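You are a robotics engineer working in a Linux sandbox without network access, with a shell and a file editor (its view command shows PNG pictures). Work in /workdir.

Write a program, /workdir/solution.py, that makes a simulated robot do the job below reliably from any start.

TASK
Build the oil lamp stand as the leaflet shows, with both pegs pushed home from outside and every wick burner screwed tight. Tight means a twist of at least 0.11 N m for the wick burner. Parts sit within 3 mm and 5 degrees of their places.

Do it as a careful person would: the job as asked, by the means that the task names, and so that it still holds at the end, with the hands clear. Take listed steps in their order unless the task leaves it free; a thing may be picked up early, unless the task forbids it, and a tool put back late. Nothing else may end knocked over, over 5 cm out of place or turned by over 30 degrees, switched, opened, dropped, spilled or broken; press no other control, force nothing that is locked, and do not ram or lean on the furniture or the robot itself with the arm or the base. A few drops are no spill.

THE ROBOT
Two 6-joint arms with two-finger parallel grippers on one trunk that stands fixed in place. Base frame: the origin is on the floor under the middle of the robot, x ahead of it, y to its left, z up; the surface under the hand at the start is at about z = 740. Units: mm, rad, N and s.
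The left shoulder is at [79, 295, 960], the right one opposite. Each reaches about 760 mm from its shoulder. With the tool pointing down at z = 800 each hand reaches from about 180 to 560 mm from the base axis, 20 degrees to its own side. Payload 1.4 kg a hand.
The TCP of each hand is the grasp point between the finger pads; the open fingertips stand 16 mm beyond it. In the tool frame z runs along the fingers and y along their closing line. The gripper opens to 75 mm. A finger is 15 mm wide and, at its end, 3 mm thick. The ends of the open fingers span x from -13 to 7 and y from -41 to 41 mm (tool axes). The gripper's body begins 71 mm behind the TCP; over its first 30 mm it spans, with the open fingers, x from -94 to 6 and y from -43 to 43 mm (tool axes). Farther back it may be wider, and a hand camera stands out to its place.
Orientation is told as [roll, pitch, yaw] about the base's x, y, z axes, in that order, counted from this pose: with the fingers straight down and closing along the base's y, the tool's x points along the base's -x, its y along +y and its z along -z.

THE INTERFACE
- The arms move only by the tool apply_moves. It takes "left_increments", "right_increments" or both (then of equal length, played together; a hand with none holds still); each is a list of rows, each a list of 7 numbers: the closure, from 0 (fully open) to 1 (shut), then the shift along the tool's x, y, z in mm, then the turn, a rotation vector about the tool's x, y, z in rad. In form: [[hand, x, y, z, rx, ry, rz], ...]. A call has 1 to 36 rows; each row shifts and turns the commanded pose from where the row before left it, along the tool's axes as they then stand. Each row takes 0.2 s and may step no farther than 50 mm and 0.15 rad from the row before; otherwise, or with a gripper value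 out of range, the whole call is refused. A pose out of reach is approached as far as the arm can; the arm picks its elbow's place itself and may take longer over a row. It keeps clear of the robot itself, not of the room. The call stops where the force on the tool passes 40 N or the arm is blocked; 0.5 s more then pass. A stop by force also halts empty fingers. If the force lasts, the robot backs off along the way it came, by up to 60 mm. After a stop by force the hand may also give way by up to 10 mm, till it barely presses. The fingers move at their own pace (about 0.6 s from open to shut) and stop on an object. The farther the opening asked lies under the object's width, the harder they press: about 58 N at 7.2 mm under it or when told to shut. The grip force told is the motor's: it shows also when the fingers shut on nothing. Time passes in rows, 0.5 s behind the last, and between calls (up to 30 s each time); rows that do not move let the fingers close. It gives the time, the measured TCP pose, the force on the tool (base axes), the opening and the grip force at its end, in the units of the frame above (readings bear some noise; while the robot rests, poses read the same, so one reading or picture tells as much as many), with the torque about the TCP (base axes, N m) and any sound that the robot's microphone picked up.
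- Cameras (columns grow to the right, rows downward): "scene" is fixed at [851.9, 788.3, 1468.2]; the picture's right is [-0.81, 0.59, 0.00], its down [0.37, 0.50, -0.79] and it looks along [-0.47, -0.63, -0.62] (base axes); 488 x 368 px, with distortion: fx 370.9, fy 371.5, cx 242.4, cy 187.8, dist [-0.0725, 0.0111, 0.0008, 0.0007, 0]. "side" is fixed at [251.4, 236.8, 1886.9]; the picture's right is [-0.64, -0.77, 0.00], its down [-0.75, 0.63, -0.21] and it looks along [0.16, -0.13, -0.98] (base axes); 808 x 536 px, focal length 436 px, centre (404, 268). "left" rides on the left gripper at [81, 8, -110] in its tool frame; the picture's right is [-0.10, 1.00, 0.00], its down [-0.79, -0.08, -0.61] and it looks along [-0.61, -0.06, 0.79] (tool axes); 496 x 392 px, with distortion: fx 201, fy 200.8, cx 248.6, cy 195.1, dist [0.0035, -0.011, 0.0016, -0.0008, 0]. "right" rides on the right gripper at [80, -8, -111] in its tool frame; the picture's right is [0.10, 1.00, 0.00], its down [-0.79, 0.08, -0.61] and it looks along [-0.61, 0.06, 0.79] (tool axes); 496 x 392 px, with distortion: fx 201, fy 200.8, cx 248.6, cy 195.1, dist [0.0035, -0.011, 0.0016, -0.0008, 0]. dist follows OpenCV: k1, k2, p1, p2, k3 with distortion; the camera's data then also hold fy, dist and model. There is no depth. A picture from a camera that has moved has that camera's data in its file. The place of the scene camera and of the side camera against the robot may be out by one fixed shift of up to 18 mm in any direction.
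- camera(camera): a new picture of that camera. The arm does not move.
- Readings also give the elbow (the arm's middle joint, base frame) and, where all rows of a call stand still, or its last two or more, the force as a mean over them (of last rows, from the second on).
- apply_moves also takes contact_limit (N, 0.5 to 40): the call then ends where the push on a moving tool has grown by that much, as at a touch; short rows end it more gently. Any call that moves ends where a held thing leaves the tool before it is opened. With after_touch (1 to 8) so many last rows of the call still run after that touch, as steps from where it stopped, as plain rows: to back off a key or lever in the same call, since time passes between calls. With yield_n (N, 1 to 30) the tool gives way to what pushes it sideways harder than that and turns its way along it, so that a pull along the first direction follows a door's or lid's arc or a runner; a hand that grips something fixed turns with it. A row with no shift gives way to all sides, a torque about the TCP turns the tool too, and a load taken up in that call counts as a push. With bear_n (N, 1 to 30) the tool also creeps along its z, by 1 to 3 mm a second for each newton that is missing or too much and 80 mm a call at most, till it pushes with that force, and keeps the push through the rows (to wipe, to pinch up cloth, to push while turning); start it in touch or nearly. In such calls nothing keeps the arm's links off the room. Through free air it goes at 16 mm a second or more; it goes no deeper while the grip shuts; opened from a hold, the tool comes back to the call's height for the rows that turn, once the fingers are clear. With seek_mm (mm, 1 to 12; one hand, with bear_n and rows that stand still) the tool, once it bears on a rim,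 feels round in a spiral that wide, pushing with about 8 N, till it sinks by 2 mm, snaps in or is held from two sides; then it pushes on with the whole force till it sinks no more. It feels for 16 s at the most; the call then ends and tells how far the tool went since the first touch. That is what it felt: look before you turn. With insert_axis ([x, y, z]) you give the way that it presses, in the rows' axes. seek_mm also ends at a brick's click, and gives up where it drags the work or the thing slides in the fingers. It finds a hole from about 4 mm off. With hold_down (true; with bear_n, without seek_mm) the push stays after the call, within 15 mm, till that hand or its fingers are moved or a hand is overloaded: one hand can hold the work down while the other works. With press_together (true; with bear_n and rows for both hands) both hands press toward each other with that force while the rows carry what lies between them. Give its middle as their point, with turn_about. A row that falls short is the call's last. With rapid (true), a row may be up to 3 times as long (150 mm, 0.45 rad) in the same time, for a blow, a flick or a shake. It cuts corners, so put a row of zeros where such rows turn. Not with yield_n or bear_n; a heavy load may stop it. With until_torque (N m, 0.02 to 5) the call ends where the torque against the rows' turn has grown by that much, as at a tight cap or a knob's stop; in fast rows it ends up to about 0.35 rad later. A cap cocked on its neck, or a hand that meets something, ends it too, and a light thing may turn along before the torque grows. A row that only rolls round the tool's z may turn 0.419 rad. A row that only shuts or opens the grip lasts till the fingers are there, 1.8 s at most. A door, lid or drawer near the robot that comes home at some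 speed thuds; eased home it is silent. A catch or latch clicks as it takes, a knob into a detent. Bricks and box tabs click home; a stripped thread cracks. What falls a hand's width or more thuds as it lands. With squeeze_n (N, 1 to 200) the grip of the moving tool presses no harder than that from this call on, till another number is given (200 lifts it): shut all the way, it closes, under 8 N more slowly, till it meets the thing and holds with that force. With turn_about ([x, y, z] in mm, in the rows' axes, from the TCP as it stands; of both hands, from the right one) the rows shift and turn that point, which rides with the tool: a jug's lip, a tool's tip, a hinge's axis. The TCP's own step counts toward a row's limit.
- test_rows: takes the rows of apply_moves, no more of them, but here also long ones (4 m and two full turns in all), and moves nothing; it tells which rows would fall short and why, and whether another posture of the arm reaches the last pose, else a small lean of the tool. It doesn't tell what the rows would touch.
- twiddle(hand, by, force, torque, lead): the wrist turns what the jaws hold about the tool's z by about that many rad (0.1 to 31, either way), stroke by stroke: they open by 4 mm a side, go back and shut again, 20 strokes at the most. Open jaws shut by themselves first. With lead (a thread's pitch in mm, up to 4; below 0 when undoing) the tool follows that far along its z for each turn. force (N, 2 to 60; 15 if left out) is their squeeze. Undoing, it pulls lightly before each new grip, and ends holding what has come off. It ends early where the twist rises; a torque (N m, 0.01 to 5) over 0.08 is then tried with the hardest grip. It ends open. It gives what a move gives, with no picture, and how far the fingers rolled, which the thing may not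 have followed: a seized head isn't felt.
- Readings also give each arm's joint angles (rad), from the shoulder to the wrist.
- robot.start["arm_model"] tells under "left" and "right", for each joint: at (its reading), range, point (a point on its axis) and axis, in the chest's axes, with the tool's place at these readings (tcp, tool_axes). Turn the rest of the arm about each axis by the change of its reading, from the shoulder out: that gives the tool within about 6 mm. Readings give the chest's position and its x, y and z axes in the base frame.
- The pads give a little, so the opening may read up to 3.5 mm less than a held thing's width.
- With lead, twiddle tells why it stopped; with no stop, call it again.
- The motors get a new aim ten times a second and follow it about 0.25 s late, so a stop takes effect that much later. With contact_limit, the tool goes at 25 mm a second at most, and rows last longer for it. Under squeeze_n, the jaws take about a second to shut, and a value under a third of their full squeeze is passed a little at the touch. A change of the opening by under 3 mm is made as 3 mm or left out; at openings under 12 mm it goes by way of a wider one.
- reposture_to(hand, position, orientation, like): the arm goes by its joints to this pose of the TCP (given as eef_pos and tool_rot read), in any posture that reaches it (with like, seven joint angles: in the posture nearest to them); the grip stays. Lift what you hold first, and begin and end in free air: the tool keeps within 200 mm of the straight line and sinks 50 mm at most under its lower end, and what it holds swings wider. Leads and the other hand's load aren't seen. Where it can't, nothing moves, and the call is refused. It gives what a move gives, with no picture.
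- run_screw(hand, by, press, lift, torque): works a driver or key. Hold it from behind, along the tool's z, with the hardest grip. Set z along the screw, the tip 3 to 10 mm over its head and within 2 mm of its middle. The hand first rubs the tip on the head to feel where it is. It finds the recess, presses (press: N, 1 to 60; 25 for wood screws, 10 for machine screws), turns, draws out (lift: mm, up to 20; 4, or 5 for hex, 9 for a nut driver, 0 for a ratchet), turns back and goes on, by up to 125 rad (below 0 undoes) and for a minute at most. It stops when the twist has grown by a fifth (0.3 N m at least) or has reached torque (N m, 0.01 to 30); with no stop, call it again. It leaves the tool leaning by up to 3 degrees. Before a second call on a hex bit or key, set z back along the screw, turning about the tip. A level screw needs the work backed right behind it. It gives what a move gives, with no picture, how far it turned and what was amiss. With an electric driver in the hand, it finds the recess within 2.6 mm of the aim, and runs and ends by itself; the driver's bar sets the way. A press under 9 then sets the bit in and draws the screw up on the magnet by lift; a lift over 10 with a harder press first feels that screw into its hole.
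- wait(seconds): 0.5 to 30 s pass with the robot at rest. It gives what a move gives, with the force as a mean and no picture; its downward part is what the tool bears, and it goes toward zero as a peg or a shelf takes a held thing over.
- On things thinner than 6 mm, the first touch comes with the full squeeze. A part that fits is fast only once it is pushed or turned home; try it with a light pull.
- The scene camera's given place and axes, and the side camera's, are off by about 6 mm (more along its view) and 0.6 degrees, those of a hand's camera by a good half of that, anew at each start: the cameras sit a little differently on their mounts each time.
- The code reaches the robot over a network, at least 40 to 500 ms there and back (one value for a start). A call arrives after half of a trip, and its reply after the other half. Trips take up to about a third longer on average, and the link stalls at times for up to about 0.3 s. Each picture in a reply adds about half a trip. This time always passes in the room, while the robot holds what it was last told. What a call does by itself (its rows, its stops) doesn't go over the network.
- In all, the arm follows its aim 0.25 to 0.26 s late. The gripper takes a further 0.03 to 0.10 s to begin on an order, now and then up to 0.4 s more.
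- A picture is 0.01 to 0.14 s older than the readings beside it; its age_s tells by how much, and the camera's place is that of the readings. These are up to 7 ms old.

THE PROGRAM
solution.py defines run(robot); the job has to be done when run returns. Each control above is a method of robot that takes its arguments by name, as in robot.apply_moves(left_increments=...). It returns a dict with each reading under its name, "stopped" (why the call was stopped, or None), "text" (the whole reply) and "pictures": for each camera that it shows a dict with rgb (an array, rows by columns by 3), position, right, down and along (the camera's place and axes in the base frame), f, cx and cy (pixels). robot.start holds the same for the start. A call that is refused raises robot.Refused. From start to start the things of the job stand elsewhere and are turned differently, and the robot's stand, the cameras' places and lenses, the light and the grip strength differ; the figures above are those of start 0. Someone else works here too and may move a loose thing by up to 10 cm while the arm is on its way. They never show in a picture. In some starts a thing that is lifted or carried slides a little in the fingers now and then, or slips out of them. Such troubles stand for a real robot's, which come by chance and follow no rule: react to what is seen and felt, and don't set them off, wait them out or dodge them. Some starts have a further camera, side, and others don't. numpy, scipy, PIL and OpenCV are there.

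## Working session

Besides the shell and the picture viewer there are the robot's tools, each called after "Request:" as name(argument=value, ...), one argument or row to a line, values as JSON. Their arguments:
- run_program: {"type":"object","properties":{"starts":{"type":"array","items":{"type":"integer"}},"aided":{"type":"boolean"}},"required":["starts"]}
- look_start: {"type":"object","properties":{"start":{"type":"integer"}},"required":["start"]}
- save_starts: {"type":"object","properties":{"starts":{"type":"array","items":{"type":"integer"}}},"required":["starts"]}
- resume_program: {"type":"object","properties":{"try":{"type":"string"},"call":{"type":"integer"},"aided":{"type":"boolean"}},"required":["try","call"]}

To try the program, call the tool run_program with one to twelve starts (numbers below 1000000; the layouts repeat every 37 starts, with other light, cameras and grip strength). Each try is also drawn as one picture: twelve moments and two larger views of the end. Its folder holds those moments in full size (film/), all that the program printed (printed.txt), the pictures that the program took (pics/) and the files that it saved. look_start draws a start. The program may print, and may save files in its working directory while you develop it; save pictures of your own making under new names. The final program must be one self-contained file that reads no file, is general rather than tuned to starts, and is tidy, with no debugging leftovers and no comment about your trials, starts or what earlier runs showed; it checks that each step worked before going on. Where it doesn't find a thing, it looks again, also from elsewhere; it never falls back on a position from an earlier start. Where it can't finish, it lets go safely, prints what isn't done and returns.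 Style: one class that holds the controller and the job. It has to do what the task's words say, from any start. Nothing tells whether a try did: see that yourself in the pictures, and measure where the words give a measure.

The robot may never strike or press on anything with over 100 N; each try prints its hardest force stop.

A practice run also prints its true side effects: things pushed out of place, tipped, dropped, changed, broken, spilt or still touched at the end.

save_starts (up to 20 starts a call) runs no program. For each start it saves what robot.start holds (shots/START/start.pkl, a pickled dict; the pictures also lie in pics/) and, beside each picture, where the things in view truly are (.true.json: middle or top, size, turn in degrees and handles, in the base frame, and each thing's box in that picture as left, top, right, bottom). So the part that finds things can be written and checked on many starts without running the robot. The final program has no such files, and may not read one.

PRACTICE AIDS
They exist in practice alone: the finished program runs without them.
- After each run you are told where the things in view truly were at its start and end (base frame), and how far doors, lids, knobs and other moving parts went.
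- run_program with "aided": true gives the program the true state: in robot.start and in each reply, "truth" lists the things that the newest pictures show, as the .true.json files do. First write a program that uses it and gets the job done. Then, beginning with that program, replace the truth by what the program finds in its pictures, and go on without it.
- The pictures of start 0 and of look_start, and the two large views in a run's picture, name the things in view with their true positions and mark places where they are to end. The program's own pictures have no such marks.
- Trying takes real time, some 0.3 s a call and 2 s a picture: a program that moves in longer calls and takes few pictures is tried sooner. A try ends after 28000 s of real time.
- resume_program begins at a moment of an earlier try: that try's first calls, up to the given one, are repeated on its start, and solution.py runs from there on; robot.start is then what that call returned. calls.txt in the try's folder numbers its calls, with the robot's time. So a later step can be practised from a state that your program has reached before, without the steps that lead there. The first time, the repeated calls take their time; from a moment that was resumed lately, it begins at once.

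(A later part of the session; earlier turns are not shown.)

```bash
cd /workdir; cat src/b_see.py
```

```text
# ---------------------------------------------------------------- pictures

# Hue range in degrees and least saturation of each material, counted from the table's colour.
COLOURS = {"walnut": (41, 72, 0.3), "beech": (26, 40, 0.42), "warm": (5, 72, 0.35),
           "yellow": (5, 27, 0.5), "green": (-78, -25, 0.25), "glass": (15, 65, 0.14)}


def camera_pose(picture):
    axes = np.column_stack([picture[key] for key in ("right", "down", "along")])
    return pose(Rotation.from_matrix(axes).as_matrix(), picture["position"])


def view_of(picture, frame):
    raw = picture["rgb"].astype(np.float32)
    image, light = (cv2.GaussianBlur(each, (0, 0), 0.6) for each in (raw, (raw / 255) ** 1.7))
    logs = np.log(image + 10)
    return Record(frame=frame, image=image, light=light, size=np.array(image.shape[1::-1]), maps={},
                  focal=np.array([picture["f"], picture.get("fy", picture["f"])]),
                  centre=np.array([picture["cx"], picture["cy"]]),
                  lens=np.array(picture.get("dist", np.zeros(5)), float),
                  chroma=logs[..., ::2] - logs[..., 1:2],
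                  covered=np.zeros(image.shape[:2], np.uint8))


def depth(view, points):
    return (points - view.frame[:3, 3]) @ view.frame[:3, 2]


def project(view, points):
    local = (points - view.frame[:3, 3]) @ view.frame[:3, :3]
    flat = local[..., :2] / np.maximum(local[..., 2:], 1e-3)
    flat /= np.maximum(np.abs(flat).max(-1, keepdims=True) / 8, 1)
    x, y = np.clip(flat[..., 0], -1.4, 1.4), np.clip(flat[..., 1], -1.1, 1.1)
    k1, k2, p1, p2, k3 = view.lens
    square = x * x + y * y
    flat *= (1 + square * (k1 + square * (k2 + square * k3)))[..., None]
    flat += np.stack([2 * p1 * x * y + p2 * (square + 2 * x * x),
                      2 * p2 * x * y + p1 * (square + 2 * y * y)], -1)
    return flat * view.focal + view.centre


def on_level(view, pixels, height):
    """Where the rays of these pixels meet a level plane."""
    matrix = np.diag([*view.focal, 1.0])
    matrix[:2, 2] = view.centre
    flat = cv2.undistortPoints(np.reshape(pixels, (-1, 1, 2)).astype(float), matrix, view.lens)[:, 0]
    rays = np.column_stack([flat, np.ones(len(flat))]) @ view.frame[:3, :3].T
    return view.frame[:3, 3] + rays * (height - view.frame[2, 3]) / np.minimum(rays[:, 2:], -1e-3)


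def read(image, pixels):
    grid = np.asarray(pixels, np.float32).reshape(len(pixels), -1, 2)
    values = cv2.remap(image, grid, None, cv2.INTER_LINEAR, borderMode=cv2.BORDER_REPLICATE)
    return values.reshape(pixels.shape[:-1] + image.shape[2:])


def in_sight(view, points):
    pixels = project(view, points)
    inside = (depth(view, points) > 30) & ((pixels > 4) & (pixels < view.size - 5)).all(-1)
    columns, rows = np.clip(np.rint(pixels), 0, view.size - 1).astype(int).T
    return inside & (view.covered[rows, columns] == 0)


def fill(mask, pixels):
    cv2.fillPoly(mask, [np.rint(pixels * 8).astype(np.int32)], 1, shift=3)


def widened(mask, pixels):
    return cv2.dilate(mask, cv2.getStructuringElement(cv2.MORPH_ELLIPSE, (2 * pixels + 1,) * 2))


def likeness(view, colour):
    """For each pixel, how well it matches a material, from 0 to 1."""
    if colour not in view.maps:
        red, blue = (view.chroma - view.table).transpose(2, 0, 1)
        if colour == "black":
            match = ramp(view.image.mean(2), 100, 50) * ramp(np.hypot(red - 0.17, blue + 0.19), 0.22, 0.12)
        elif colour == "cloth":
            match = ramp(cv2.blur(np.hypot(red, blue), (3, 3)), 0.17, 0.09)
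        else:
            low, high, least = COLOURS[colour]
            hue = np.degrees(np.arctan2(red, -blue))
            match = (ramp(hue, low - 4, low + 2) * ramp(hue, high + 4, high - 2)
                     * ramp(np.hypot(red, blue), 0.7 * least, 1.3 * least))
        view.maps[colour] = match.astype(np.float32)
    return view.maps[colour]


def edge_tensor(view, blur):
    if blur not in view.maps:
        image = cv2.GaussianBlur(view.image, (0, 0), blur)
        across, down = (cv2.Sobel(image, -1, *order) * (blur + 1) / 8 for order in ((1, 0), (0, 1)))
        view.maps[blur] = np.dstack([(across ** 2).sum(2), (across * down).sum(2), (down ** 2).sum(2)])
    return view.maps[blur]


def edge_samples(view, form, frame, blockers, spacing=2.5):
    """Evenly spaced points on the edges that a shape at this pose shows to the camera."""
    eye = view.frame[:3, 3]
    rows = visible_edges(form, apply(inverse(frame), eye[None])[0])
    points = apply(frame, rows[:, :3])
    sunk = points[:, 2] < TABLE + CLOTH
    points[sunk, 2] = TABLE + CLOTH
    pixels = project(view, points)
    along, out = (project(view, points + 0.2 * rows[:, at:at + 3] @ frame[:3, :3].T) - pixels
                  for at in (3, 6))
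    normals = unit(along) @ [[0, 1], [-1, 0]]
    normals *= np.where((out * normals).sum(1) < 0, -1, 1)[:, None]
    steps = np.cumsum(np.minimum(np.linalg.norm(along, axis=1) * 10 / spacing, 1))
    spaced = np.diff(np.floor(steps), prepend=0) > 0
    keep = np.flatnonzero(spaced & in_sight(view, points))
    if form.colour != "glass":
        spaced[keep] = ~hidden(points[keep], eye, solids_of([(form, frame)]))
        keep = keep[spaced[keep]]
    keep = keep[~hidden(points[keep], eye, blockers)]
    points = points[keep]
    slopes = np.stack([(project(view, points + 0.1 * axis) - pixels[keep]) * 10 for axis in (X, Y, Z)], -1)
    return Record(count=len(keep), share=len(keep) / max(spaced.sum(), 1), pixels=pixels[keep],
                  normals=normals[keep], sort=rows[keep, 9], weight=np.where(sunk[keep], 0.4, 1.0),
                  motion=np.concatenate([slopes, np.cross((points - frame[:3, 3])[:, None], slopes)], -1))


def search(view, form, frame, covariance, blockers, random):
    """The step, within this uncertainty, that best lays a shape over the picture."""
    values, vectors = np.linalg.eigh(covariance)
    root, step = vectors * np.sqrt(np.maximum(values, 0)), np.zeros(6)
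    samples = edge_samples(view, form, frame, blockers)
    if samples.count < 8:
        return step
    pick = np.unique(np.linspace(0, samples.count - 1, 90).astype(int))
    motion, normals, sort = samples.motion[pick] @ root, samples.normals[pick], samples.sort[pick]
    values, vectors = np.linalg.eigh(np.einsum("nia,nib->ab", motion, motion) / len(pick))
    sizes = np.sqrt(np.maximum(values, 1e-9))
    if sizes.max() < 1:
        return step
    motion, colour = (motion @ vectors).reshape(-1, 6), likeness(view, form.colour)
    squares = np.column_stack([normals[:, 0] ** 2, 2 * normals.prod(1), normals[:, 1] ** 2])
    pool = random.normal(size=(int(np.clip(25 * np.maximum(sizes, 1).prod(), 150, 1500)), 6))
    pool *= np.minimum(sizes, 1.3)
    pool[0], grain = 0, max(sizes.max() / 3, 1.0)
    while True:
        pixels = samples.pixels[pick] + (pool @ motion.T).reshape(len(pool), -1, 2)
        probe = np.clip(grain, 2, 5) * normals
        contrast = (read(colour, pixels - probe) - read(colour, pixels + probe)) * (sort == OUTLINE)
        tensor = read(edge_tensor(view, 1.0 if grain < 2 else 2.0), pixels)
        strength = np.sqrt(np.maximum((tensor * squares).sum(2), 0))
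        score = (0.7 * contrast + strength / (strength + 12)).mean(1) - 0.006 * (pool ** 2).sum(1)
        best = pool[np.argsort(-score)[:12]]
        if grain < 0.8:
            return root @ vectors @ best[0]
        noise = random.normal(size=(240, 6)) * np.minimum(grain / sizes, 0.6 * np.minimum(sizes, 1))
        pool, grain = np.concatenate([best, np.tile(best, (20, 1)) + noise]), grain / 1.8


def find_edges(view, samples, colour, reach):
    """For each sample, the offset of the best edge along its normal, and that edge's weight."""
    offsets = np.arange(-reach - 2, reach + 3)
    normals = samples.normals[:, None]
    pixels = samples.pixels[:, None] + offsets[:, None] * normals
    bands = pixels + np.arange(-1, 2)[:, None, None, None] * normals @ [[0, 1], [-1, 0]]
    change, light = (profile[:, 2:] - profile[:, :-2]
                     for profile in (read(image, bands).mean(0) for image in (view.image, view.light)))
    size, light = np.linalg.norm(change, axis=2)[:, 1:-1], np.linalg.norm(light, axis=2)
    match = read(likeness(view, colour), pixels)
    sort = samples.sort[:, None]
    favour = np.where(sort == OUTLINE, np.clip(0.6 + match[:, :-4] - match[:, 4:], 0.2, 1.3),
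                      np.where((sort == RIM) & (change.sum(2)[:, 1:-1] > 0), 0.1, 1))
    crest = (light[:, 1:-1] >= light[:, :-2]) & (light[:, 1:-1] > light[:, 2:]) & (size > 5)
    score = crest * favour * size / (size + 15) * np.exp(-(offsets[2:-2] / reach) ** 2)
    rows, best = np.arange(samples.count), score.argmax(1)
    before, peak, after = (light[rows, best + k] for k in range(3))
    offset = offsets[2 + best] + 0.5 * (before - after) / np.minimum(before - 2 * peak + after, -1e-9)
    weight = (size / (size + 15) * np.minimum(favour * 1.7, 1))[rows, best]
    return np.where(score[rows, best] > 0, offset, reach), weight * (score[rows, best] > 0)


def fit(view, form, frame, covariance, blockers, random):
    """Fits a shape near a pose. Gives the step found, in information form, and its support."""
    step = search(view, form, frame, covariance, blockers, random)
    for reach in (3, 2):
        samples = edge_samples(view, form, nudged(frame, step), blockers)
        if samples.count < 8:
            return None
        offsets, weights = find_edges(view, samples, form.colour, reach)
        slopes = np.einsum("ni,nia->na", samples.normals, samples.motion)
        wanted = offsets + slopes @ step
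        swell = (samples.sort != CREASE) * 1.0  # blur may fatten a shape
        misses = offsets
        for scale in (reach / 2,) * 3 + (reach / 3,) * 3:
            trust = 1.5 * weights * samples.weight / (1 + (misses / scale) ** 2) ** 2
            trust /= 1 + samples.count / 200
            fat = swell * trust / (swell ** 2 @ trust + 12)
            weighted = slopes.T * trust - np.outer(slopes.T @ fat, swell * trust)
            information, pull = weighted @ slopes, weighted @ wanted
            step = covariance @ np.linalg.solve(np.eye(6) + information @ covariance, pull)
            misses = wanted - slopes @ step
            misses -= swell * (fat @ misses)
    hits = ramp(np.abs(misses), 1.3, 0.7) * ramp(weights, 0.15, 0.45)
    counts = np.where(samples.sort == CREASE, 0.3, 1.0) * samples.weight
    inside = read(likeness(view, form.colour), (samples.pixels - 2 * samples.normals)[:, None])[:, 0]
    outline = samples.sort == OUTLINE
    facing = counts * unit(slopes[:, :3] @ frame[:3, :3]).T ** 2  # how far each edge faces each axis
    return Record(step=step, information=information, pull=pull, count=samples.count,
                  share=samples.share, support=hits @ counts / counts.sum(),
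                  weakest=((facing @ hits + 2) / (facing.sum(1) + 2)).min(),
                  colour=inside[outline].mean() if outline.any() else 0.5,
                  error=np.sqrt(hits @ misses ** 2 / max(hits.sum(), 1)))


def silhouette(view, bodies):
    mask = np.zeros_like(view.covered)
    for form, frame in bodies:
        for corners in (apply(frame, hull) for hull in form.hulls):
            if depth(view, corners).max() > 30:
                fill(mask, cv2.convexHull(np.float32(project(view, corners)))[:, 0])
    return mask


def centroid(mask):
    moments = cv2.moments(mask, True)
    return np.array([moments["m10"], moments["m01"]]) / max(moments["m00"], 1)


def backdrop(view, known):
    """The wide stretches of a picture that show neither the table nor a known part."""
    foreign = np.uint8((likeness(view, "cloth") < 0.5) & (known == 0)) | view.covered
    core = cv2.distanceTransform(foreign, cv2.DIST_L2, 3) > 35
    return np.uint8(cv2.distanceTransform(np.uint8(~core), cv2.DIST_L2, 3) < 36)


def patches(view, colour, ignored):
    """Masks of the patches of one colour that border on the table."""
    match = np.uint8(ndimage.binary_fill_holes(likeness(view, colour) > 0.5)) & (1 - ignored)
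    count, labels, stats, _ = cv2.connectedComponentsWithStats(
        cv2.morphologyEx(match, cv2.MORPH_OPEN, np.ones((3, 3), np.uint8)))
    for label in np.flatnonzero(stats[1:, 4] >= 50) + 1:
        patch = np.uint8(labels == label)
        border = (widened(patch, 5) > widened(patch, 3)) & (ignored == 0)
        if border.any() and likeness(view, "cloth")[border].mean() > 0.25:
            yield patch


def propose(view, kind, patch, ignored, level):
    """The resting poses in which a part best covers a patch, each with its overlap."""
    form, counted, area, result = SHAPES[kind], 1 - ignored, cv2.countNonZero(patch), []
    flat = on_level(view, np.argwhere(patch)[::1 + area // 300, ::-1], level + 10)[:, :2]
    along = np.linalg.eigh(np.cov(flat.T))[1][:, 1]
    for family in RESTS[kind]:
        family = spin(np.arctan2(along[1], along[0]) * Z) @ family
        height = level + apply(family[0], form.solids[:1, :3])[0, 2]
        place = aim = on_level(view, centroid(patch), height)[0] * [1, 1, 0] + level * Z
        if not (140 < aim[0] < 900 and abs(aim[1]) < 800):
            continue
        scored = []
        for rest, _ in itertools.product(family, range(3 if len(family) < 3 or area > 3000 else 2)):
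            mask = silhouette(view, [(form, shift(place) @ rest)]) & counted
            size, common = cv2.countNonZero(mask), cv2.countNonZero(mask & patch)
            if not scored and not area / 4 < size < area * 4:
                break
            scored.append((common / (size + area - common), shift(place) @ rest))
            place = place + (aim - on_level(view, centroid(mask if size else patch), height)[0]) * [1, 1, 0]
        result += sorted(scored, key=lambda each: each[0])[-1:]
    return result


# ---------------------------------------------------------------- what else stands on the table

CELL, CORNER = 8.0, np.array([120, -800, TABLE])
CELLS = CORNER + CELL * np.moveaxis(np.indices((100, 200, 36)), 0, -1).astype(np.float32)


def carve(views, bodies):
    """Which cells show table, and how high something unknown can stand on each of them."""
    free, foreign = np.zeros(CELLS.shape[:3], bool), np.zeros(CELLS.shape[:2])
    for view in views:
        known = widened(silhouette(view, bodies), 3) | view.covered
        cloth = cv2.erode(view.cloth & (1 - view.covered), np.ones((3, 3), np.uint8))
        classes = np.pad((cloth + 2 * (1 - (view.cloth | known)))[1:-1, 1:-1], 1)
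        seen = cv2.remap(classes, np.float32(project(view, CELLS.reshape(len(CELLS), -1, 3))), None,
                         cv2.INTER_NEAREST).reshape(free.shape) * (depth(view, CELLS) > 30)
        free |= seen == 1
        foreign += seen[..., 0] == 2
    top = np.zeros(foreign.shape, np.uint8)
    labels = ndimage.label(ndimage.binary_opening(free[..., 0], iterations=2))[0]
    fill(top, cv2.convexHull(np.argwhere(labels == np.bincount(labels[labels > 0]).argmax())[:, ::-1].copy())[:, 0])
    heights = np.where(free.any(2), free.argmax(2), free.shape[2]) * CELL
    unknown = ndimage.binary_opening((foreign >= 2) & (heights > 0) & ndimage.binary_erosion(top), np.ones((2, 2)))
    return top, heights * unknown


def sample(grid, points):
    cells = ((points - CORNER) / CELL).T[:grid.ndim]
    return ndimage.map_coordinates(grid, cells, order=1, cval=99)
```

```bash
cd /workdir; cat src/c_est.py
```

```text
# ---------------------------------------------------------------- controller and job

PLAY = np.array([1.2, 1.2, 1.5, 2.5, 2.5, 3.0]) * 1e-3  # joint error that no calibration explains
MODEL_ERROR = spread(0.12, 0.0012)
STANDOFF, SLACK = 45.0, 9.0  # how far the hand stops short of a part, and each finger beside it
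PITCH = 2.0
# Where each hand looks over the table from: x, y, heading and tilt.
LOOKOUTS = [(330, 520, 0.8, 0.15), (490, 430, 0, 0.2), (510, 200, -0.25, 0.25), (420, 140, -0.6, 0.25),
            (300, 170, -0.9, 0.1), (270, 300, 0.9, 0.05)]
SQUEEZE = {"post": 40, "rail": 45, "peg": 45, "green": 25, "yellow": 25, "burner": 30, "chimney": 12,
           "finial": 35}


class Setback(Exception):
    """A step did not go as planned."""


class LampStand:
    """The controller of both arms, and the job."""

    def __init__(self, robot):
        self.robot, self.reading = robot, robot.start
        self.random = np.random.default_rng(0)
        self.covariance, self.nodes, self.things = np.zeros((0, 0)), [], []
        self.steps, self.hints, self.upset = leaflet(), [], False
        self.table_top = np.zeros(CELLS.shape[:2])
        self.note_clutter(170.0 * (CELLS[:, :, 0, 0] > 200))
        self.arms = [self.new_arm("left", 1), self.new_arm("right", -1)]

    # ------------------------------------------------------------ estimation

    def new_node(self, covariance, **fields):
        """Adds six unknowns to the filter: a frame on a parent, or one value for each joint."""
        count = len(self.covariance)
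        self.covariance = np.pad(self.covariance, (0, 6))
        self.covariance[count:, count:] = covariance
        self.nodes.append(Record(at=slice(count, count + 6), **fields))
        return self.nodes[-1]

    def new_arm(self, name, side):
        read_pose = self.read_pose(name)
        arm = Record(name=name, side=side, joints=backward(side, read_pose), closure=0.0, load=None,
                     mount=inverse(read_pose) @ camera_pose(self.reading["pictures"][name]),
                     table=np.float32([-0.15, 0.09]), lead=np.array([-STICTION, STICTION]), parked=False)
        arm.aim = arm.joints.copy()
        arm.offset, arm.give, arm.play = (
            self.new_node(np.diag(size ** 2), value=np.zeros(6))
            for size in (np.array([12, 12, 12, 40, 40, 40]) * 1e-3,
                         np.array([0, 10, 8, 35, 20, 0]) * 1e-3, PLAY))
        arm.foot = self.new_node(spread(5, 0.002), parent=None, frame=shift(shoulder(side)))
        arm.tool = self.new_node(spread(2, 0.015), parent=arm, frame=np.eye(4))
        arm.camera = self.new_node(spread([2, 1.5, 3.5], 0.005), parent=arm.tool, frame=arm.mount)
        arm.image = self.new_node(spread(0, 0), parent=None, frame=np.eye(4))  # of what it holds
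        return arm

    def true_joints(self, arm, joints):
        return joints + arm.offset.value + arm.play.value + arm.give.value * sag(arm.side, joints)

    def locate(self, node):
        """The pose of a node in the room, and how it depends on the filter's unknowns."""
        if node is None:
            return np.eye(4), np.zeros((6, len(self.covariance)))
        is_arm = hasattr(node, "joints")
        parent, slopes = self.locate(node.foot if is_arm else node.parent)
        if is_arm:
            joints = self.true_joints(node, node.joints)
            frame = parent @ shift(-shoulder(node.side)) @ forward(node.side, joints)
            turns = jacobian(node.side, joints)
            own = [(node.offset, turns), (node.play, turns),
                   (node.give, turns * sag(node.side, joints))]
        else:
            frame, own = parent @ node.frame, [(node, np.eye(6))]
        slopes = lever(frame[:3, 3] - parent[:3, 3]) @ slopes
        for unknown, effect in own:
            slopes[:, unknown.at] += twice(parent[:3, :3]) @ effect
        return frame, slopes

    def where(self, node):
        return self.locate(node)[0]

    def relative(self, node, other):
        """The pose of a node, and how its place against another node depends on the unknowns."""
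        (frame, slopes), (origin, others) = self.locate(node), self.locate(other)
        return frame, slopes - lever(frame[:3, 3] - origin[:3, 3]) @ others

    def update(self, slopes, information, pull):
        """One Kalman step, with a measurement in information form."""
        cross = self.covariance @ slopes.T
        gain = cross @ np.linalg.inv(np.eye(6) + information @ (slopes @ cross + MODEL_ERROR))
        self.covariance -= gain @ information @ cross.T
        self.covariance = (self.covariance + self.covariance.T) / 2
        steps = gain @ pull
        for node in self.nodes:
            if hasattr(node, "value"):
                node.value = node.value + steps[node.at]
            else:
                node.frame = nudged(node.frame, steps[node.at])

    def loosen(self, node, covariance):
        """Makes a node less certain, by a covariance in the room's axes."""
        axes = twice(self.where(node.parent)[:3, :3])
        self.covariance[node.at, node.at] += axes.T @ covariance @ axes

    def attach(self, node, parent):
        """Lets a node ride on another from now on, where it now is."""
        frame, slopes = self.relative(node, parent)
        origin = self.where(parent)
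        change = np.eye(len(self.covariance))
        change[node.at] = twice(origin[:3, :3].T) @ slopes
        self.covariance = change @ self.covariance @ change.T
        node.parent, node.frame = parent, inverse(origin) @ frame

    def assume(self, node, parent, frame, covariance):
        """Forgets where a node was and puts it at a frame on a parent."""
        self.covariance[node.at], self.covariance[:, node.at] = 0, 0
        node.parent, node.frame = parent, frame
        self.loosen(node, covariance)

    def note_joints(self, arm, joints):
        """Takes over new joint readings; the play changes as the joints travel."""
        travel = np.abs(joints - arm.joints)
        kept = np.exp(-travel / 0.4 - travel.sum() / 1.5)
        arm.joints, arm.play.value = joints, arm.play.value * kept
        self.covariance[arm.play.at] *= kept[:, None]
        self.covariance[:, arm.play.at] *= kept
        self.covariance[arm.play.at, arm.play.at] += np.diag((1 - kept ** 2) * PLAY ** 2)

    def new_thing(self, kind, frame, covariance):
        thing = self.new_node(covariance, kind=kind, shape=SHAPES[kind], parent=None, frame=frame,
                              eyes=[], misses=0, seen=None, seat=None)
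        self.things.append(thing)
        return thing

    def forget(self, thing):
        for node in self.nodes:
            if getattr(node, "parent", None) is thing:
                self.attach(node, None)
        self.things.remove(thing)
        self.nodes.remove(thing)
        self.covariance = np.delete(np.delete(self.covariance, thing.at, 0), thing.at, 1)
        for index, node in enumerate(self.nodes):
            node.at = slice(6 * index, 6 * index + 6)

    def sure(self, kind):
        """The parts of a kind that were seen from more than one place."""
        return [thing for thing in self.things if thing.kind == kind and len(thing.eyes) > 1]

    def missing(self):
        return [kind for kind, count in COUNTS.items() if len(self.sure(kind)) < count]

    # ------------------------------------------------------------ seeing

    def gap(self, arm):
        return float(self.reading[arm.name + "_finger_gap"])

    def snap(self, arm, picture=None):
        """A picture of a hand camera, with the hand's own fingers masked out."""
        picture = picture or self.robot.camera(camera=arm.name)["pictures"][arm.name]
        self.note_joints(arm, backward(arm.side, camera_pose(picture) @ inverse(arm.mount)))
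        view = view_of(picture, self.where(arm.camera))
        view.arm, tool, gap = arm, self.where(arm.tool), self.gap(arm)
        slider = np.array([[7, 23, -68.5], [7, -35, -68.5], [7, -35, -90], [7, 23, -90]]) + gap / 2 * Y
        housing = np.array([[-5, -44, -72], [-5, 44, -72], [-5, 50, -130], [-5, -50, -130]])
        for corners in (*on_fingers(FINGER, gap), slider * [1, arm.side, 1], housing):
            fill(view.covered, project(view, apply(tool, corners)))
        other = self.other(arm)
        for *centre, radius in np.column_stack(self.balls(other, other.joints, self.gap(other))):
            away = depth(view, np.array(centre))
            if away > 40:
                cv2.circle(view.covered, np.rint(project(view, np.array(centre))).astype(int).tolist(),
                           int((radius + 6) * view.focal[0] / away), 1, -1)
        view.covered = widened(view.covered, 3)
        self.note_table(view)
        return view

    def note_table(self, view):
        """Finds the blue of the table, which all other colours are counted from."""
        grid = np.mgrid[220:760:10, -480:480:10, TABLE:TABLE + 1].reshape(3, -1).T
        values = read(view.chroma, project(view, grid)[:, None])[:, 0]
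        values = values[in_sight(view, grid) & (values[:, 1] - values[:, 0] > 0.14)]
        if len(values) > 150:
            view.arm.table = np.median(values, 0)
        view.table = view.arm.table

    def calibrate_camera(self, view):
        """Finds where the camera sits on the hand, from the outline of the fingers."""
        frame, slopes = self.relative(view.arm.tool, view.arm.camera)
        bare = Record(**{**vars(view), "covered": np.zeros_like(view.covered)})
        found = fit(bare, finger_shape(self.gap(view.arm)), frame,
                    slopes @ self.covariance @ slopes.T + MODEL_ERROR, solids_of([]), self.random)
        if found and found.support > 0.6:
            self.update(slopes, found.information / 4, found.pull / 4)
            view.frame = self.where(view.arm.camera)
        return found

    def blockers(self, but):
        return solids_of([(thing.shape, self.where(thing)) for thing in self.things
                          if thing is not but and thing.kind != "chimney"])

    def match(self, view, thing, doubt=0):
        """Fits one thing to a view, within its own uncertainty and some further doubt."""
        frame, slopes = self.relative(view.arm.image if thing is view.arm.load else thing, view.arm.camera)
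        covariance = slopes @ self.covariance @ slopes.T + MODEL_ERROR + doubt
        found = fit(view, thing.shape, frame, covariance, self.blockers(thing), self.random)
        if found:
            found.slopes = slopes
            found.good = (found.support > 0.5 and found.weakest > 0.35 and found.colour > 0.3
                          and found.step @ np.linalg.solve(covariance, found.step) < 25
                          and found.count * found.support > 14)
        return found

    def measure(self, view, thing, doubt=0):
        """Lets the filter learn from a thing in a view, if it is there."""
        found = thing.seen = self.match(view, thing, doubt)
        if not (found and found.good):
            return False
        self.loosen(thing, np.zeros((6, 6)) + 4 * doubt)
        self.update(found.slopes, found.information, found.pull)
        view.frame = self.where(view.arm.camera)
        if found.support > 0.62:
            thing.misses = 0
            if all(np.linalg.norm(view.frame[:3, 3] - eye) > 60 for eye in thing.eyes):
                thing.eyes = thing.eyes[-3:] + [view.frame[:3, 3]]
        return True

    def sliding(self, thing, size, turn):
        """The doubt about a thing that may have been moved along what it rests on."""
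        return spread([size, size, 0], [0, 0, turn * (thing.kind not in ROUND or not self.upright(thing))])

    def upright(self, thing):
        return abs(self.where(thing)[2, 2]) > 0.9

    def state(self):
        return self.covariance.copy(), [dict(vars(node)) for node in self.nodes]

    def restore(self, state, view):
        self.covariance = state[0].copy()
        for node, fields in zip(self.nodes, state[1]):
            vars(node).update(fields)
        view.frame = self.where(view.arm.camera)

    def track(self, view):
        """Measures all things in a view. In doubt, the match that most of them agree with counts."""
        sizes = []
        for thing in self.things:
            points = apply(self.where(thing), thing.shape.skin)
            sizes.append(in_sight(view, points).sum() / np.linalg.norm(points - view.frame[:3, 3], axis=1).mean())
            thing.seen = None
        things = [self.things[index] for index in np.argsort(sizes)[::-1] if sizes[index] > 0.01]
        slopes = [self.relative(thing, view.arm.camera)[1][:3] for thing in things]
        if all(np.trace(each @ self.covariance @ each.T) < 7 ** 2 for each in slopes[:3]):
            for thing in things:
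                self.measure(view, thing)
            return
        start, outcomes = self.state(), []
        for first in sorted(things, key=lambda thing: thing.kind in ("base", "rail", "chimney"))[:6]:
            self.restore(start, view)
            rest = [thing for thing in [first] + [thing for thing in things if thing is not first]
                    if not self.measure(view, thing)]
            rest = [thing for thing in rest if not self.measure(view, thing) and self.amiss(thing)]
            outcomes.append((sum(thing.seen.support for thing in things if self.found(thing)), self.state()))
            if len(rest) <= len(things) / 6:
                break
        self.restore(max(outcomes, key=lambda each: each[0])[1], view)

    def found(self, thing):
        return bool(thing.seen and thing.seen.good)

    def amiss(self, thing):
        """Whether the last view should have shown a thing well, and did not."""
        return bool(thing.seen and not thing.seen.good and thing.seen.share > 0.6 and thing.seen.count > 18)

    def weed(self):
        """Forgets the loose parts that are not where they were thought to be."""
        for thing in [thing for thing in self.things if self.amiss(thing) and thing.parent is None]:
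            thing.misses += 3 if thing.seen.colour < 0.2 else 2 if thing.seen.support < 0.45 else 0
            if len(thing.eyes) < 2:
                self.forget(thing)
            elif thing.misses > 5 and thing.kind not in ("base", "rail"):
                self.lose(thing)

    def lose(self, thing):
        self.hints += [self.where(thing)[:3, 3]] * 3
        self.forget(thing)

    def guess(self, view, kinds, patch, ignored):
        """Adds the part that explains a patch best, if one does."""
        guesses = sorted(((overlap, kind, frame) for kind in kinds
                          for overlap, frame in propose(view, kind, patch, ignored, TABLE) if overlap > 0.5),
                         key=lambda each: -each[0])
        best, choice = 0.66, None
        for overlap, kind, frame in guesses[:4]:
            thing = self.new_thing(kind, frame, spread(0.1, 0.002))
            found = self.match(view, thing, self.sliding(thing, 6, 0.12))
            if found and found.good and np.linalg.eigvalsh(found.information[:2, :2])[0] > 0.3:
                score = found.support + (overlap - 0.75) / 4 - 0.1 * (self.upright(thing) == (kind == "peg"))
                if score > best:
                    best, choice = score, (kind, nudged(frame, found.step * [1, 1, 0, 0, 0, 1]))
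            self.forget(thing)
        if choice:
            thing = self.new_thing(*choice, spread(0.1, 0.002))
            self.measure(view, thing, self.sliding(thing, 4, 0.08))
        elif guesses:
            self.hints.insert(0, guesses[0][2][:3, 3])

    def discover(self, view):
        """Looks for the missing parts among the patches that no known part accounts for."""
        for colour in COLOURS:
            kinds = [kind for kind in self.missing() if SHAPES[kind].colour == colour]
            if not kinds:
                continue
            known = widened(silhouette(view, self.bodies()), 2)
            ignored = known | view.covered
            if {"base", "rail"} <= {thing.kind for thing in self.things}:
                ignored |= backdrop(view, known)
            for patch in patches(view, colour, ignored):
                self.guess(view, kinds, patch, ignored)
        for thing in list(self.things):
            if len(thing.eyes) < 2 and thing.kind not in self.missing():
                self.forget(thing)

    def look(self, arm, picture=None):
        view = self.snap(arm, picture)
        if picture:
            self.calibrate_camera(view)
        self.track(view)
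        stand = [seat.thing for seat in self.seats() if seat.thing]
        if sum(map(self.amiss, stand)) > sum(map(self.found, stand)):
            self.loosen(stand[0], self.sliding(stand[0], 8, 0.03))
            self.track(view)
        self.weed()
        self.discover(view)
        return view

    def note_clutter(self, heights):
        """Keeps the distance of each cell from the unknown things, which stand this high."""
        near = distance(CELLS[:, :, 1].reshape(-1, 3), solids_of(self.bodies())) < 10
        self.heights = heights * ~near.reshape(heights.shape)
        empty = CELLS[..., 2] >= TABLE + self.heights[..., None]
        empty[-1, -1, 0] = False
        self.clutter = np.float32(ndimage.distance_transform_edt(empty) * CELL - CELL)
```

```bash
cd /workdir; cat src/d_mov.py
```

```text
    # ------------------------------------------------------------ reach and clearance

    def other(self, arm):
        return self.arms[arm is self.arms[0]]

    def reach(self, arm, tools, spare=0.03):
        """The joint readings that truly put the tool at these poses; NaN where none do."""
        foot = arm.foot.frame @ shift(-shoulder(arm.side))
        true = backward(arm.side, inverse(foot) @ tools @ inverse(arm.tool.frame))
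        joints = true - arm.offset.value - arm.play.value
        for _ in range(2):
            joints = joints + true - self.true_joints(arm, joints)
        inside = ((joints > LOWEST + spare) & (joints < HIGHEST - spare)).all(-1)
        return np.where((inside & (joints[..., 2] > 0.38 + 2 * spare))[..., None], joints, np.nan)

    def frames(self, arm, joints):
        """The true displacement of the links, and the true pose of the tool."""
        foot = arm.foot.frame @ shift(-shoulder(arm.side))
        frames = foot @ links(arm.side, self.true_joints(arm, joints))
        return frames, frames[..., 5, :, :] @ TOOL @ arm.tool.frame

    def balls(self, arm, joints, gap, load=None):
        """Centres and radii of balls that cover the arm, and what it carries."""
        frames, tool = self.frames(arm, joints)
        hand = [hand_balls(gap)]
        if load:
            hand.append(np.pad(apply(load.frame, load.shape.skin), ((0, 0), (0, 1))))
        groups = [(tool, np.concatenate(hand))]
        groups += [(frames[..., index, :, :], rows) for index, rows in LINK_BALLS.items()]
        return (np.concatenate([apply(frame, rows[:, :3]) for frame, rows in groups], -2),
                np.concatenate([rows[:, 3] for _, rows in groups]))

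    def bodies(self, *but):
        return [(thing.shape, self.where(thing)) for thing in self.things if thing not in but]

    def clearance(self, arm, joints, gap, solids, load=None):
        """For each posture, the least room between the arm and anything else."""
        centres, radii = self.balls(arm, joints, gap, load)
        points = centres.reshape(-1, 3)
        room = np.minimum(distance(points, solids), points[:, 2] - TABLE + 2)
        room = np.minimum(room, sample(self.clutter, points))
        return (room.reshape(centres.shape[:-1]) - radii).min(-1)

    def obstacles(self, arm):
        """All that a moving arm has to keep off: the things, the trunk and the other arm."""
        other = self.other(arm)
        centres, radii = self.balls(other, other.joints, self.gap(other))
        limbs = [(Record(solids=[np.r_[centre, [radius + 15] * 3, 1]]), np.eye(4))
                 for centre, radius in zip(centres, radii) if radius > 25]
        return solids_of(self.bodies(arm.load) + TRUNK + limbs)

    def route(self, arm, goal, gap):
        """Postures that lead the arm to a goal, clear of everything."""
        solids, ends = self.obstacles(arm), np.array([arm.joints, goal])
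        tools = self.frames(arm, ends)[1]
        inward = unit((shoulder(arm.side) - tools[:, :3, 3]) * [1, 1, 0])
        moves = [shift(up * Z + back * inward) @ tools
                 for up in (25, 60, 110, 170, 240) for back in (0, 50, 120, 200)]
        swings = self.random.uniform(*np.sort(ends[:, 0]) + [-0.3, 0.3], 40) * -arm.side
        places = shoulder(arm.side) + apply(spin(swings[:, None] * Z), self.random.uniform(
            [[220, 0, -60]], [[520, 0, 160]], (40, 1, 3)))[:, 0]
        moves.append(aimed(places, swings, self.random.uniform(0, 0.9, 40)))
        stops = self.reach(arm, np.concatenate(moves))
        stops = stops[np.isfinite(stops[:, 0])]
        margin = 22.0
        stops = np.concatenate([ends, stops[self.clearance(arm, stops, gap, solids, arm.load) > 8]])
        tight = np.minimum(self.clearance(arm, ends, gap, solids, arm.load) - 2, margin)
        costs = np.linalg.norm((stops[:, None] - stops) * SWEEP, axis=-1) + 15
        checked = {}
        for least in (margin, 8.0):
            open_costs = costs.copy()
            for _ in range(120):
                before = csgraph.dijkstra(open_costs, indices=1, return_predecessors=True)[1]
                if before[0] < 0:
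                    break
                way = [0]
                while way[-1] != 1:
                    way.append(before[way[-1]])
                for leg in zip(way, way[1:]):
                    if leg not in checked:
                        postures = np.linspace(*stops[list(leg)], int(costs[leg] / 10) + 2)
                        away = np.linalg.norm((postures[:, None] - ends) * SWEEP, axis=-1)
                        checked[leg] = (self.clearance(arm, postures, gap, solids, arm.load),
                                        (tight + 0.15 * away).min(1))
                    room, allowed = checked[leg]
                    if (room < np.minimum(allowed, least)).any():
                        open_costs[leg] = open_costs[leg[::-1]] = np.inf
                        break
                else:
                    return stops[way]
        raise Setback("no clear way for the %s arm" % arm.name)

    # ------------------------------------------------------------ moving

    def read_pose(self, name):
        turn = Rotation.from_euler("xyz", self.reading[name + "_tool_rot"]).as_matrix()
        return pose(turn, self.reading[name + "_eef_pos"]) @ DOWN

    def take(self, reply):
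        self.reading = reply
        for arm in self.arms:
            joints = backward(arm.side, self.read_pose(arm.name))
            told = np.delete(reply[arm.name + "_joint angles"], 2)
            self.note_joints(arm, joints if np.abs(joints - told).max() < 0.003 else told)
        return reply

    def send(self, aims, **options):
        """Plays lists of commanded postures, one list for each arm that is to move."""
        paths = [np.vstack([arm.aim, path]) for arm, path in aims]
        while True:
            rows = [rows_between(forward(arm.side, path)) for (arm, _), path in zip(aims, paths)]
            long = np.flatnonzero(np.max([np.linalg.norm(each.reshape(-1, 2, 3), axis=2) / [48, 0.145]
                                          for each in rows], (0, 2)) > 1)
            if not len(long):
                break
            paths = [np.insert(path, long + 1, (path[long] + path[long + 1]) / 2, 0) for path in paths]
        for first in range(0, len(rows[0]), 36):
            for (arm, _), path, each in zip(aims, paths, rows):
                options[arm.name + "_increments"] = [[arm.closure, *row]
                                                     for row in each[first:first + 36].tolist()]
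                arm.aim = path[:first + 37][-1]
            if self.take(self.robot.apply_moves(**options))["stopped"]:
                for arm, _ in aims:
                    self.relax(arm)
                return False
        return True

    def with_lead(self, arm, path):
        """Commands that make the joints follow a path although they stick."""
        pull, result = np.zeros(6), []
        for step, joints in zip(np.diff(path, axis=0, prepend=[arm.joints]), path):
            pull = np.clip(pull + step / 0.0012, -1, 1)
            result.append(joints + arm.lead.mean(0) + pull * (arm.lead[1] - arm.lead[0]) / 2)
        arm.pull = pull
        return np.clip(result, LOWEST + 0.003, HIGHEST - 0.003)

    def follow(self, ways, pace, learn=True):
        """Moves arms together along lists of postures, at so many mm a row at most."""
        lengths = np.max([np.linalg.norm(np.diff(way, axis=0) * SWEEP, axis=1) for _, way in ways], 0)
        marks = np.r_[0, np.cumsum(lengths + 1e-6)]
        time = np.linspace(0, 1, int(1.5 * marks[-1] / pace) + 3)[1:]
        share = np.r_[time * time * (3 - 2 * time), 1]
        aims = [(arm, self.with_lead(arm, np.column_stack(
            [np.interp(share * marks[-1], marks, column) for column in np.transpose(way)])))
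            for arm, way in ways]
        if not self.send(aims):
            raise Setback("the arm met something")
        for arm, way in ways if learn else ():
            short = way[-1] - arm.joints
            if np.abs(short).max() > 0.014:
                self.relax(arm)
            else:
                arm.lead = arm.lead + short * (0.1 + 0.3 * np.array([arm.pull < -0.9, arm.pull > 0.9]))
                arm.lead = np.clip(arm.lead, [-2 * STICTION, 0 * STICTION], [0 * STICTION, 2 * STICTION])

    def relax(self, arm):
        """Commands the arm to be just where it is, after a call that changed its command."""
        arm.aim = arm.joints + arm.lead.mean(0)
        tool = forward(arm.side, arm.aim)
        self.take(self.robot.reposture_to(
            hand=arm.name, position=tool[:3, 3].tolist(), like=np.insert(arm.aim, 2, 0).tolist(),
            orientation=Rotation.from_matrix((tool @ DOWN)[:3, :3]).as_euler("xyz").tolist()))

    def through(self, arm, tools):
        """The present posture, and those that take the tool on through these poses."""
        way = self.reach(arm, tools, spare=0.0)
        if np.isnan(way).any():
            raise Setback("out of the %s arm's reach" % arm.name)
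        return np.vstack([arm.joints, way])

    def glide(self, arm, tool, pace=12.0, learn=True):
        self.follow([(arm, self.through(arm, between(self.where(arm.tool), tool)))], pace, learn)

    def travel(self, arm, tool, gap=None, alone=True):
        if alone:
            self.park(self.other(arm))
        arm.parked, goal = False, self.reach(arm, tool, spare=0.0)
        if np.isnan(goal).any():
            raise Setback("out of the %s arm's reach" % arm.name)
        way = self.route(arm, goal, max(self.gap(arm), gap or 0))
        if gap is not None:
            arm.closure = 1 - gap / OPENING
        self.follow([(arm, way)], 35.0)

    def park(self, arm):
        if not arm.parked:
            self.travel(arm, aimed([290, 430 * arm.side, 1000], 0.2 * arm.side, 0.15), OPENING, alone=False)
            arm.parked = True

    def miss(self, arm, tool, point=np.eye(4)):
        """The step that a point on the tool still has to make for the tool to be at a pose."""
        return difference(tool @ point, self.where(arm.tool) @ point)

    def settle(self, arm, tool, tolerance, point=np.eye(4), tries=4):
        """Corrects the tool's pose till a point on it is within a tolerance; counts the moves."""
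        for count in range(tries):
            if np.linalg.norm(self.miss(arm, tool, point) * [1, 1, 0.5, 25, 25, 25]) < tolerance:
                return count
            self.glide(arm, tool)
        return tries

    def fingers(self, arms, gap, **options):
        for arm in arms:
            arm.closure = float(np.clip(1 - gap / OPENING, 0, 1))
        self.send([(arm, [arm.aim] * 4) for arm in arms], **options)

    def loaded(self, arm, joints, wrench):
        """The command that makes the arm, in a posture, bear on something with a force and torque."""
        torques = wrench @ jacobian(arm.side, self.true_joints(arm, joints))
        bend = torques / STIFFNESS
        return joints + arm.lead.mean(0) + bend + np.clip(bend / 0.01, -1, 1) * STICTION

    def press(self, pushes):
        """Pushes with (arm, force, point) for a moment, and eases off again."""
        aims = []
        for arm, force, point in pushes:
            wrench = np.r_[force, np.cross(point - self.where(arm.tool)[:3, 3], force)]
            aims.append((arm, [self.loaded(arm, arm.joints, share * wrench)
                               for share in (0.2, 0.4, 0.6, 0.8, 1, 1)]))
        self.send(aims)
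        self.send([(arm, np.linspace(arm.aim, arm.joints + arm.lead.mean(0), 4)[1:])
                   for arm, _, _ in pushes])
```

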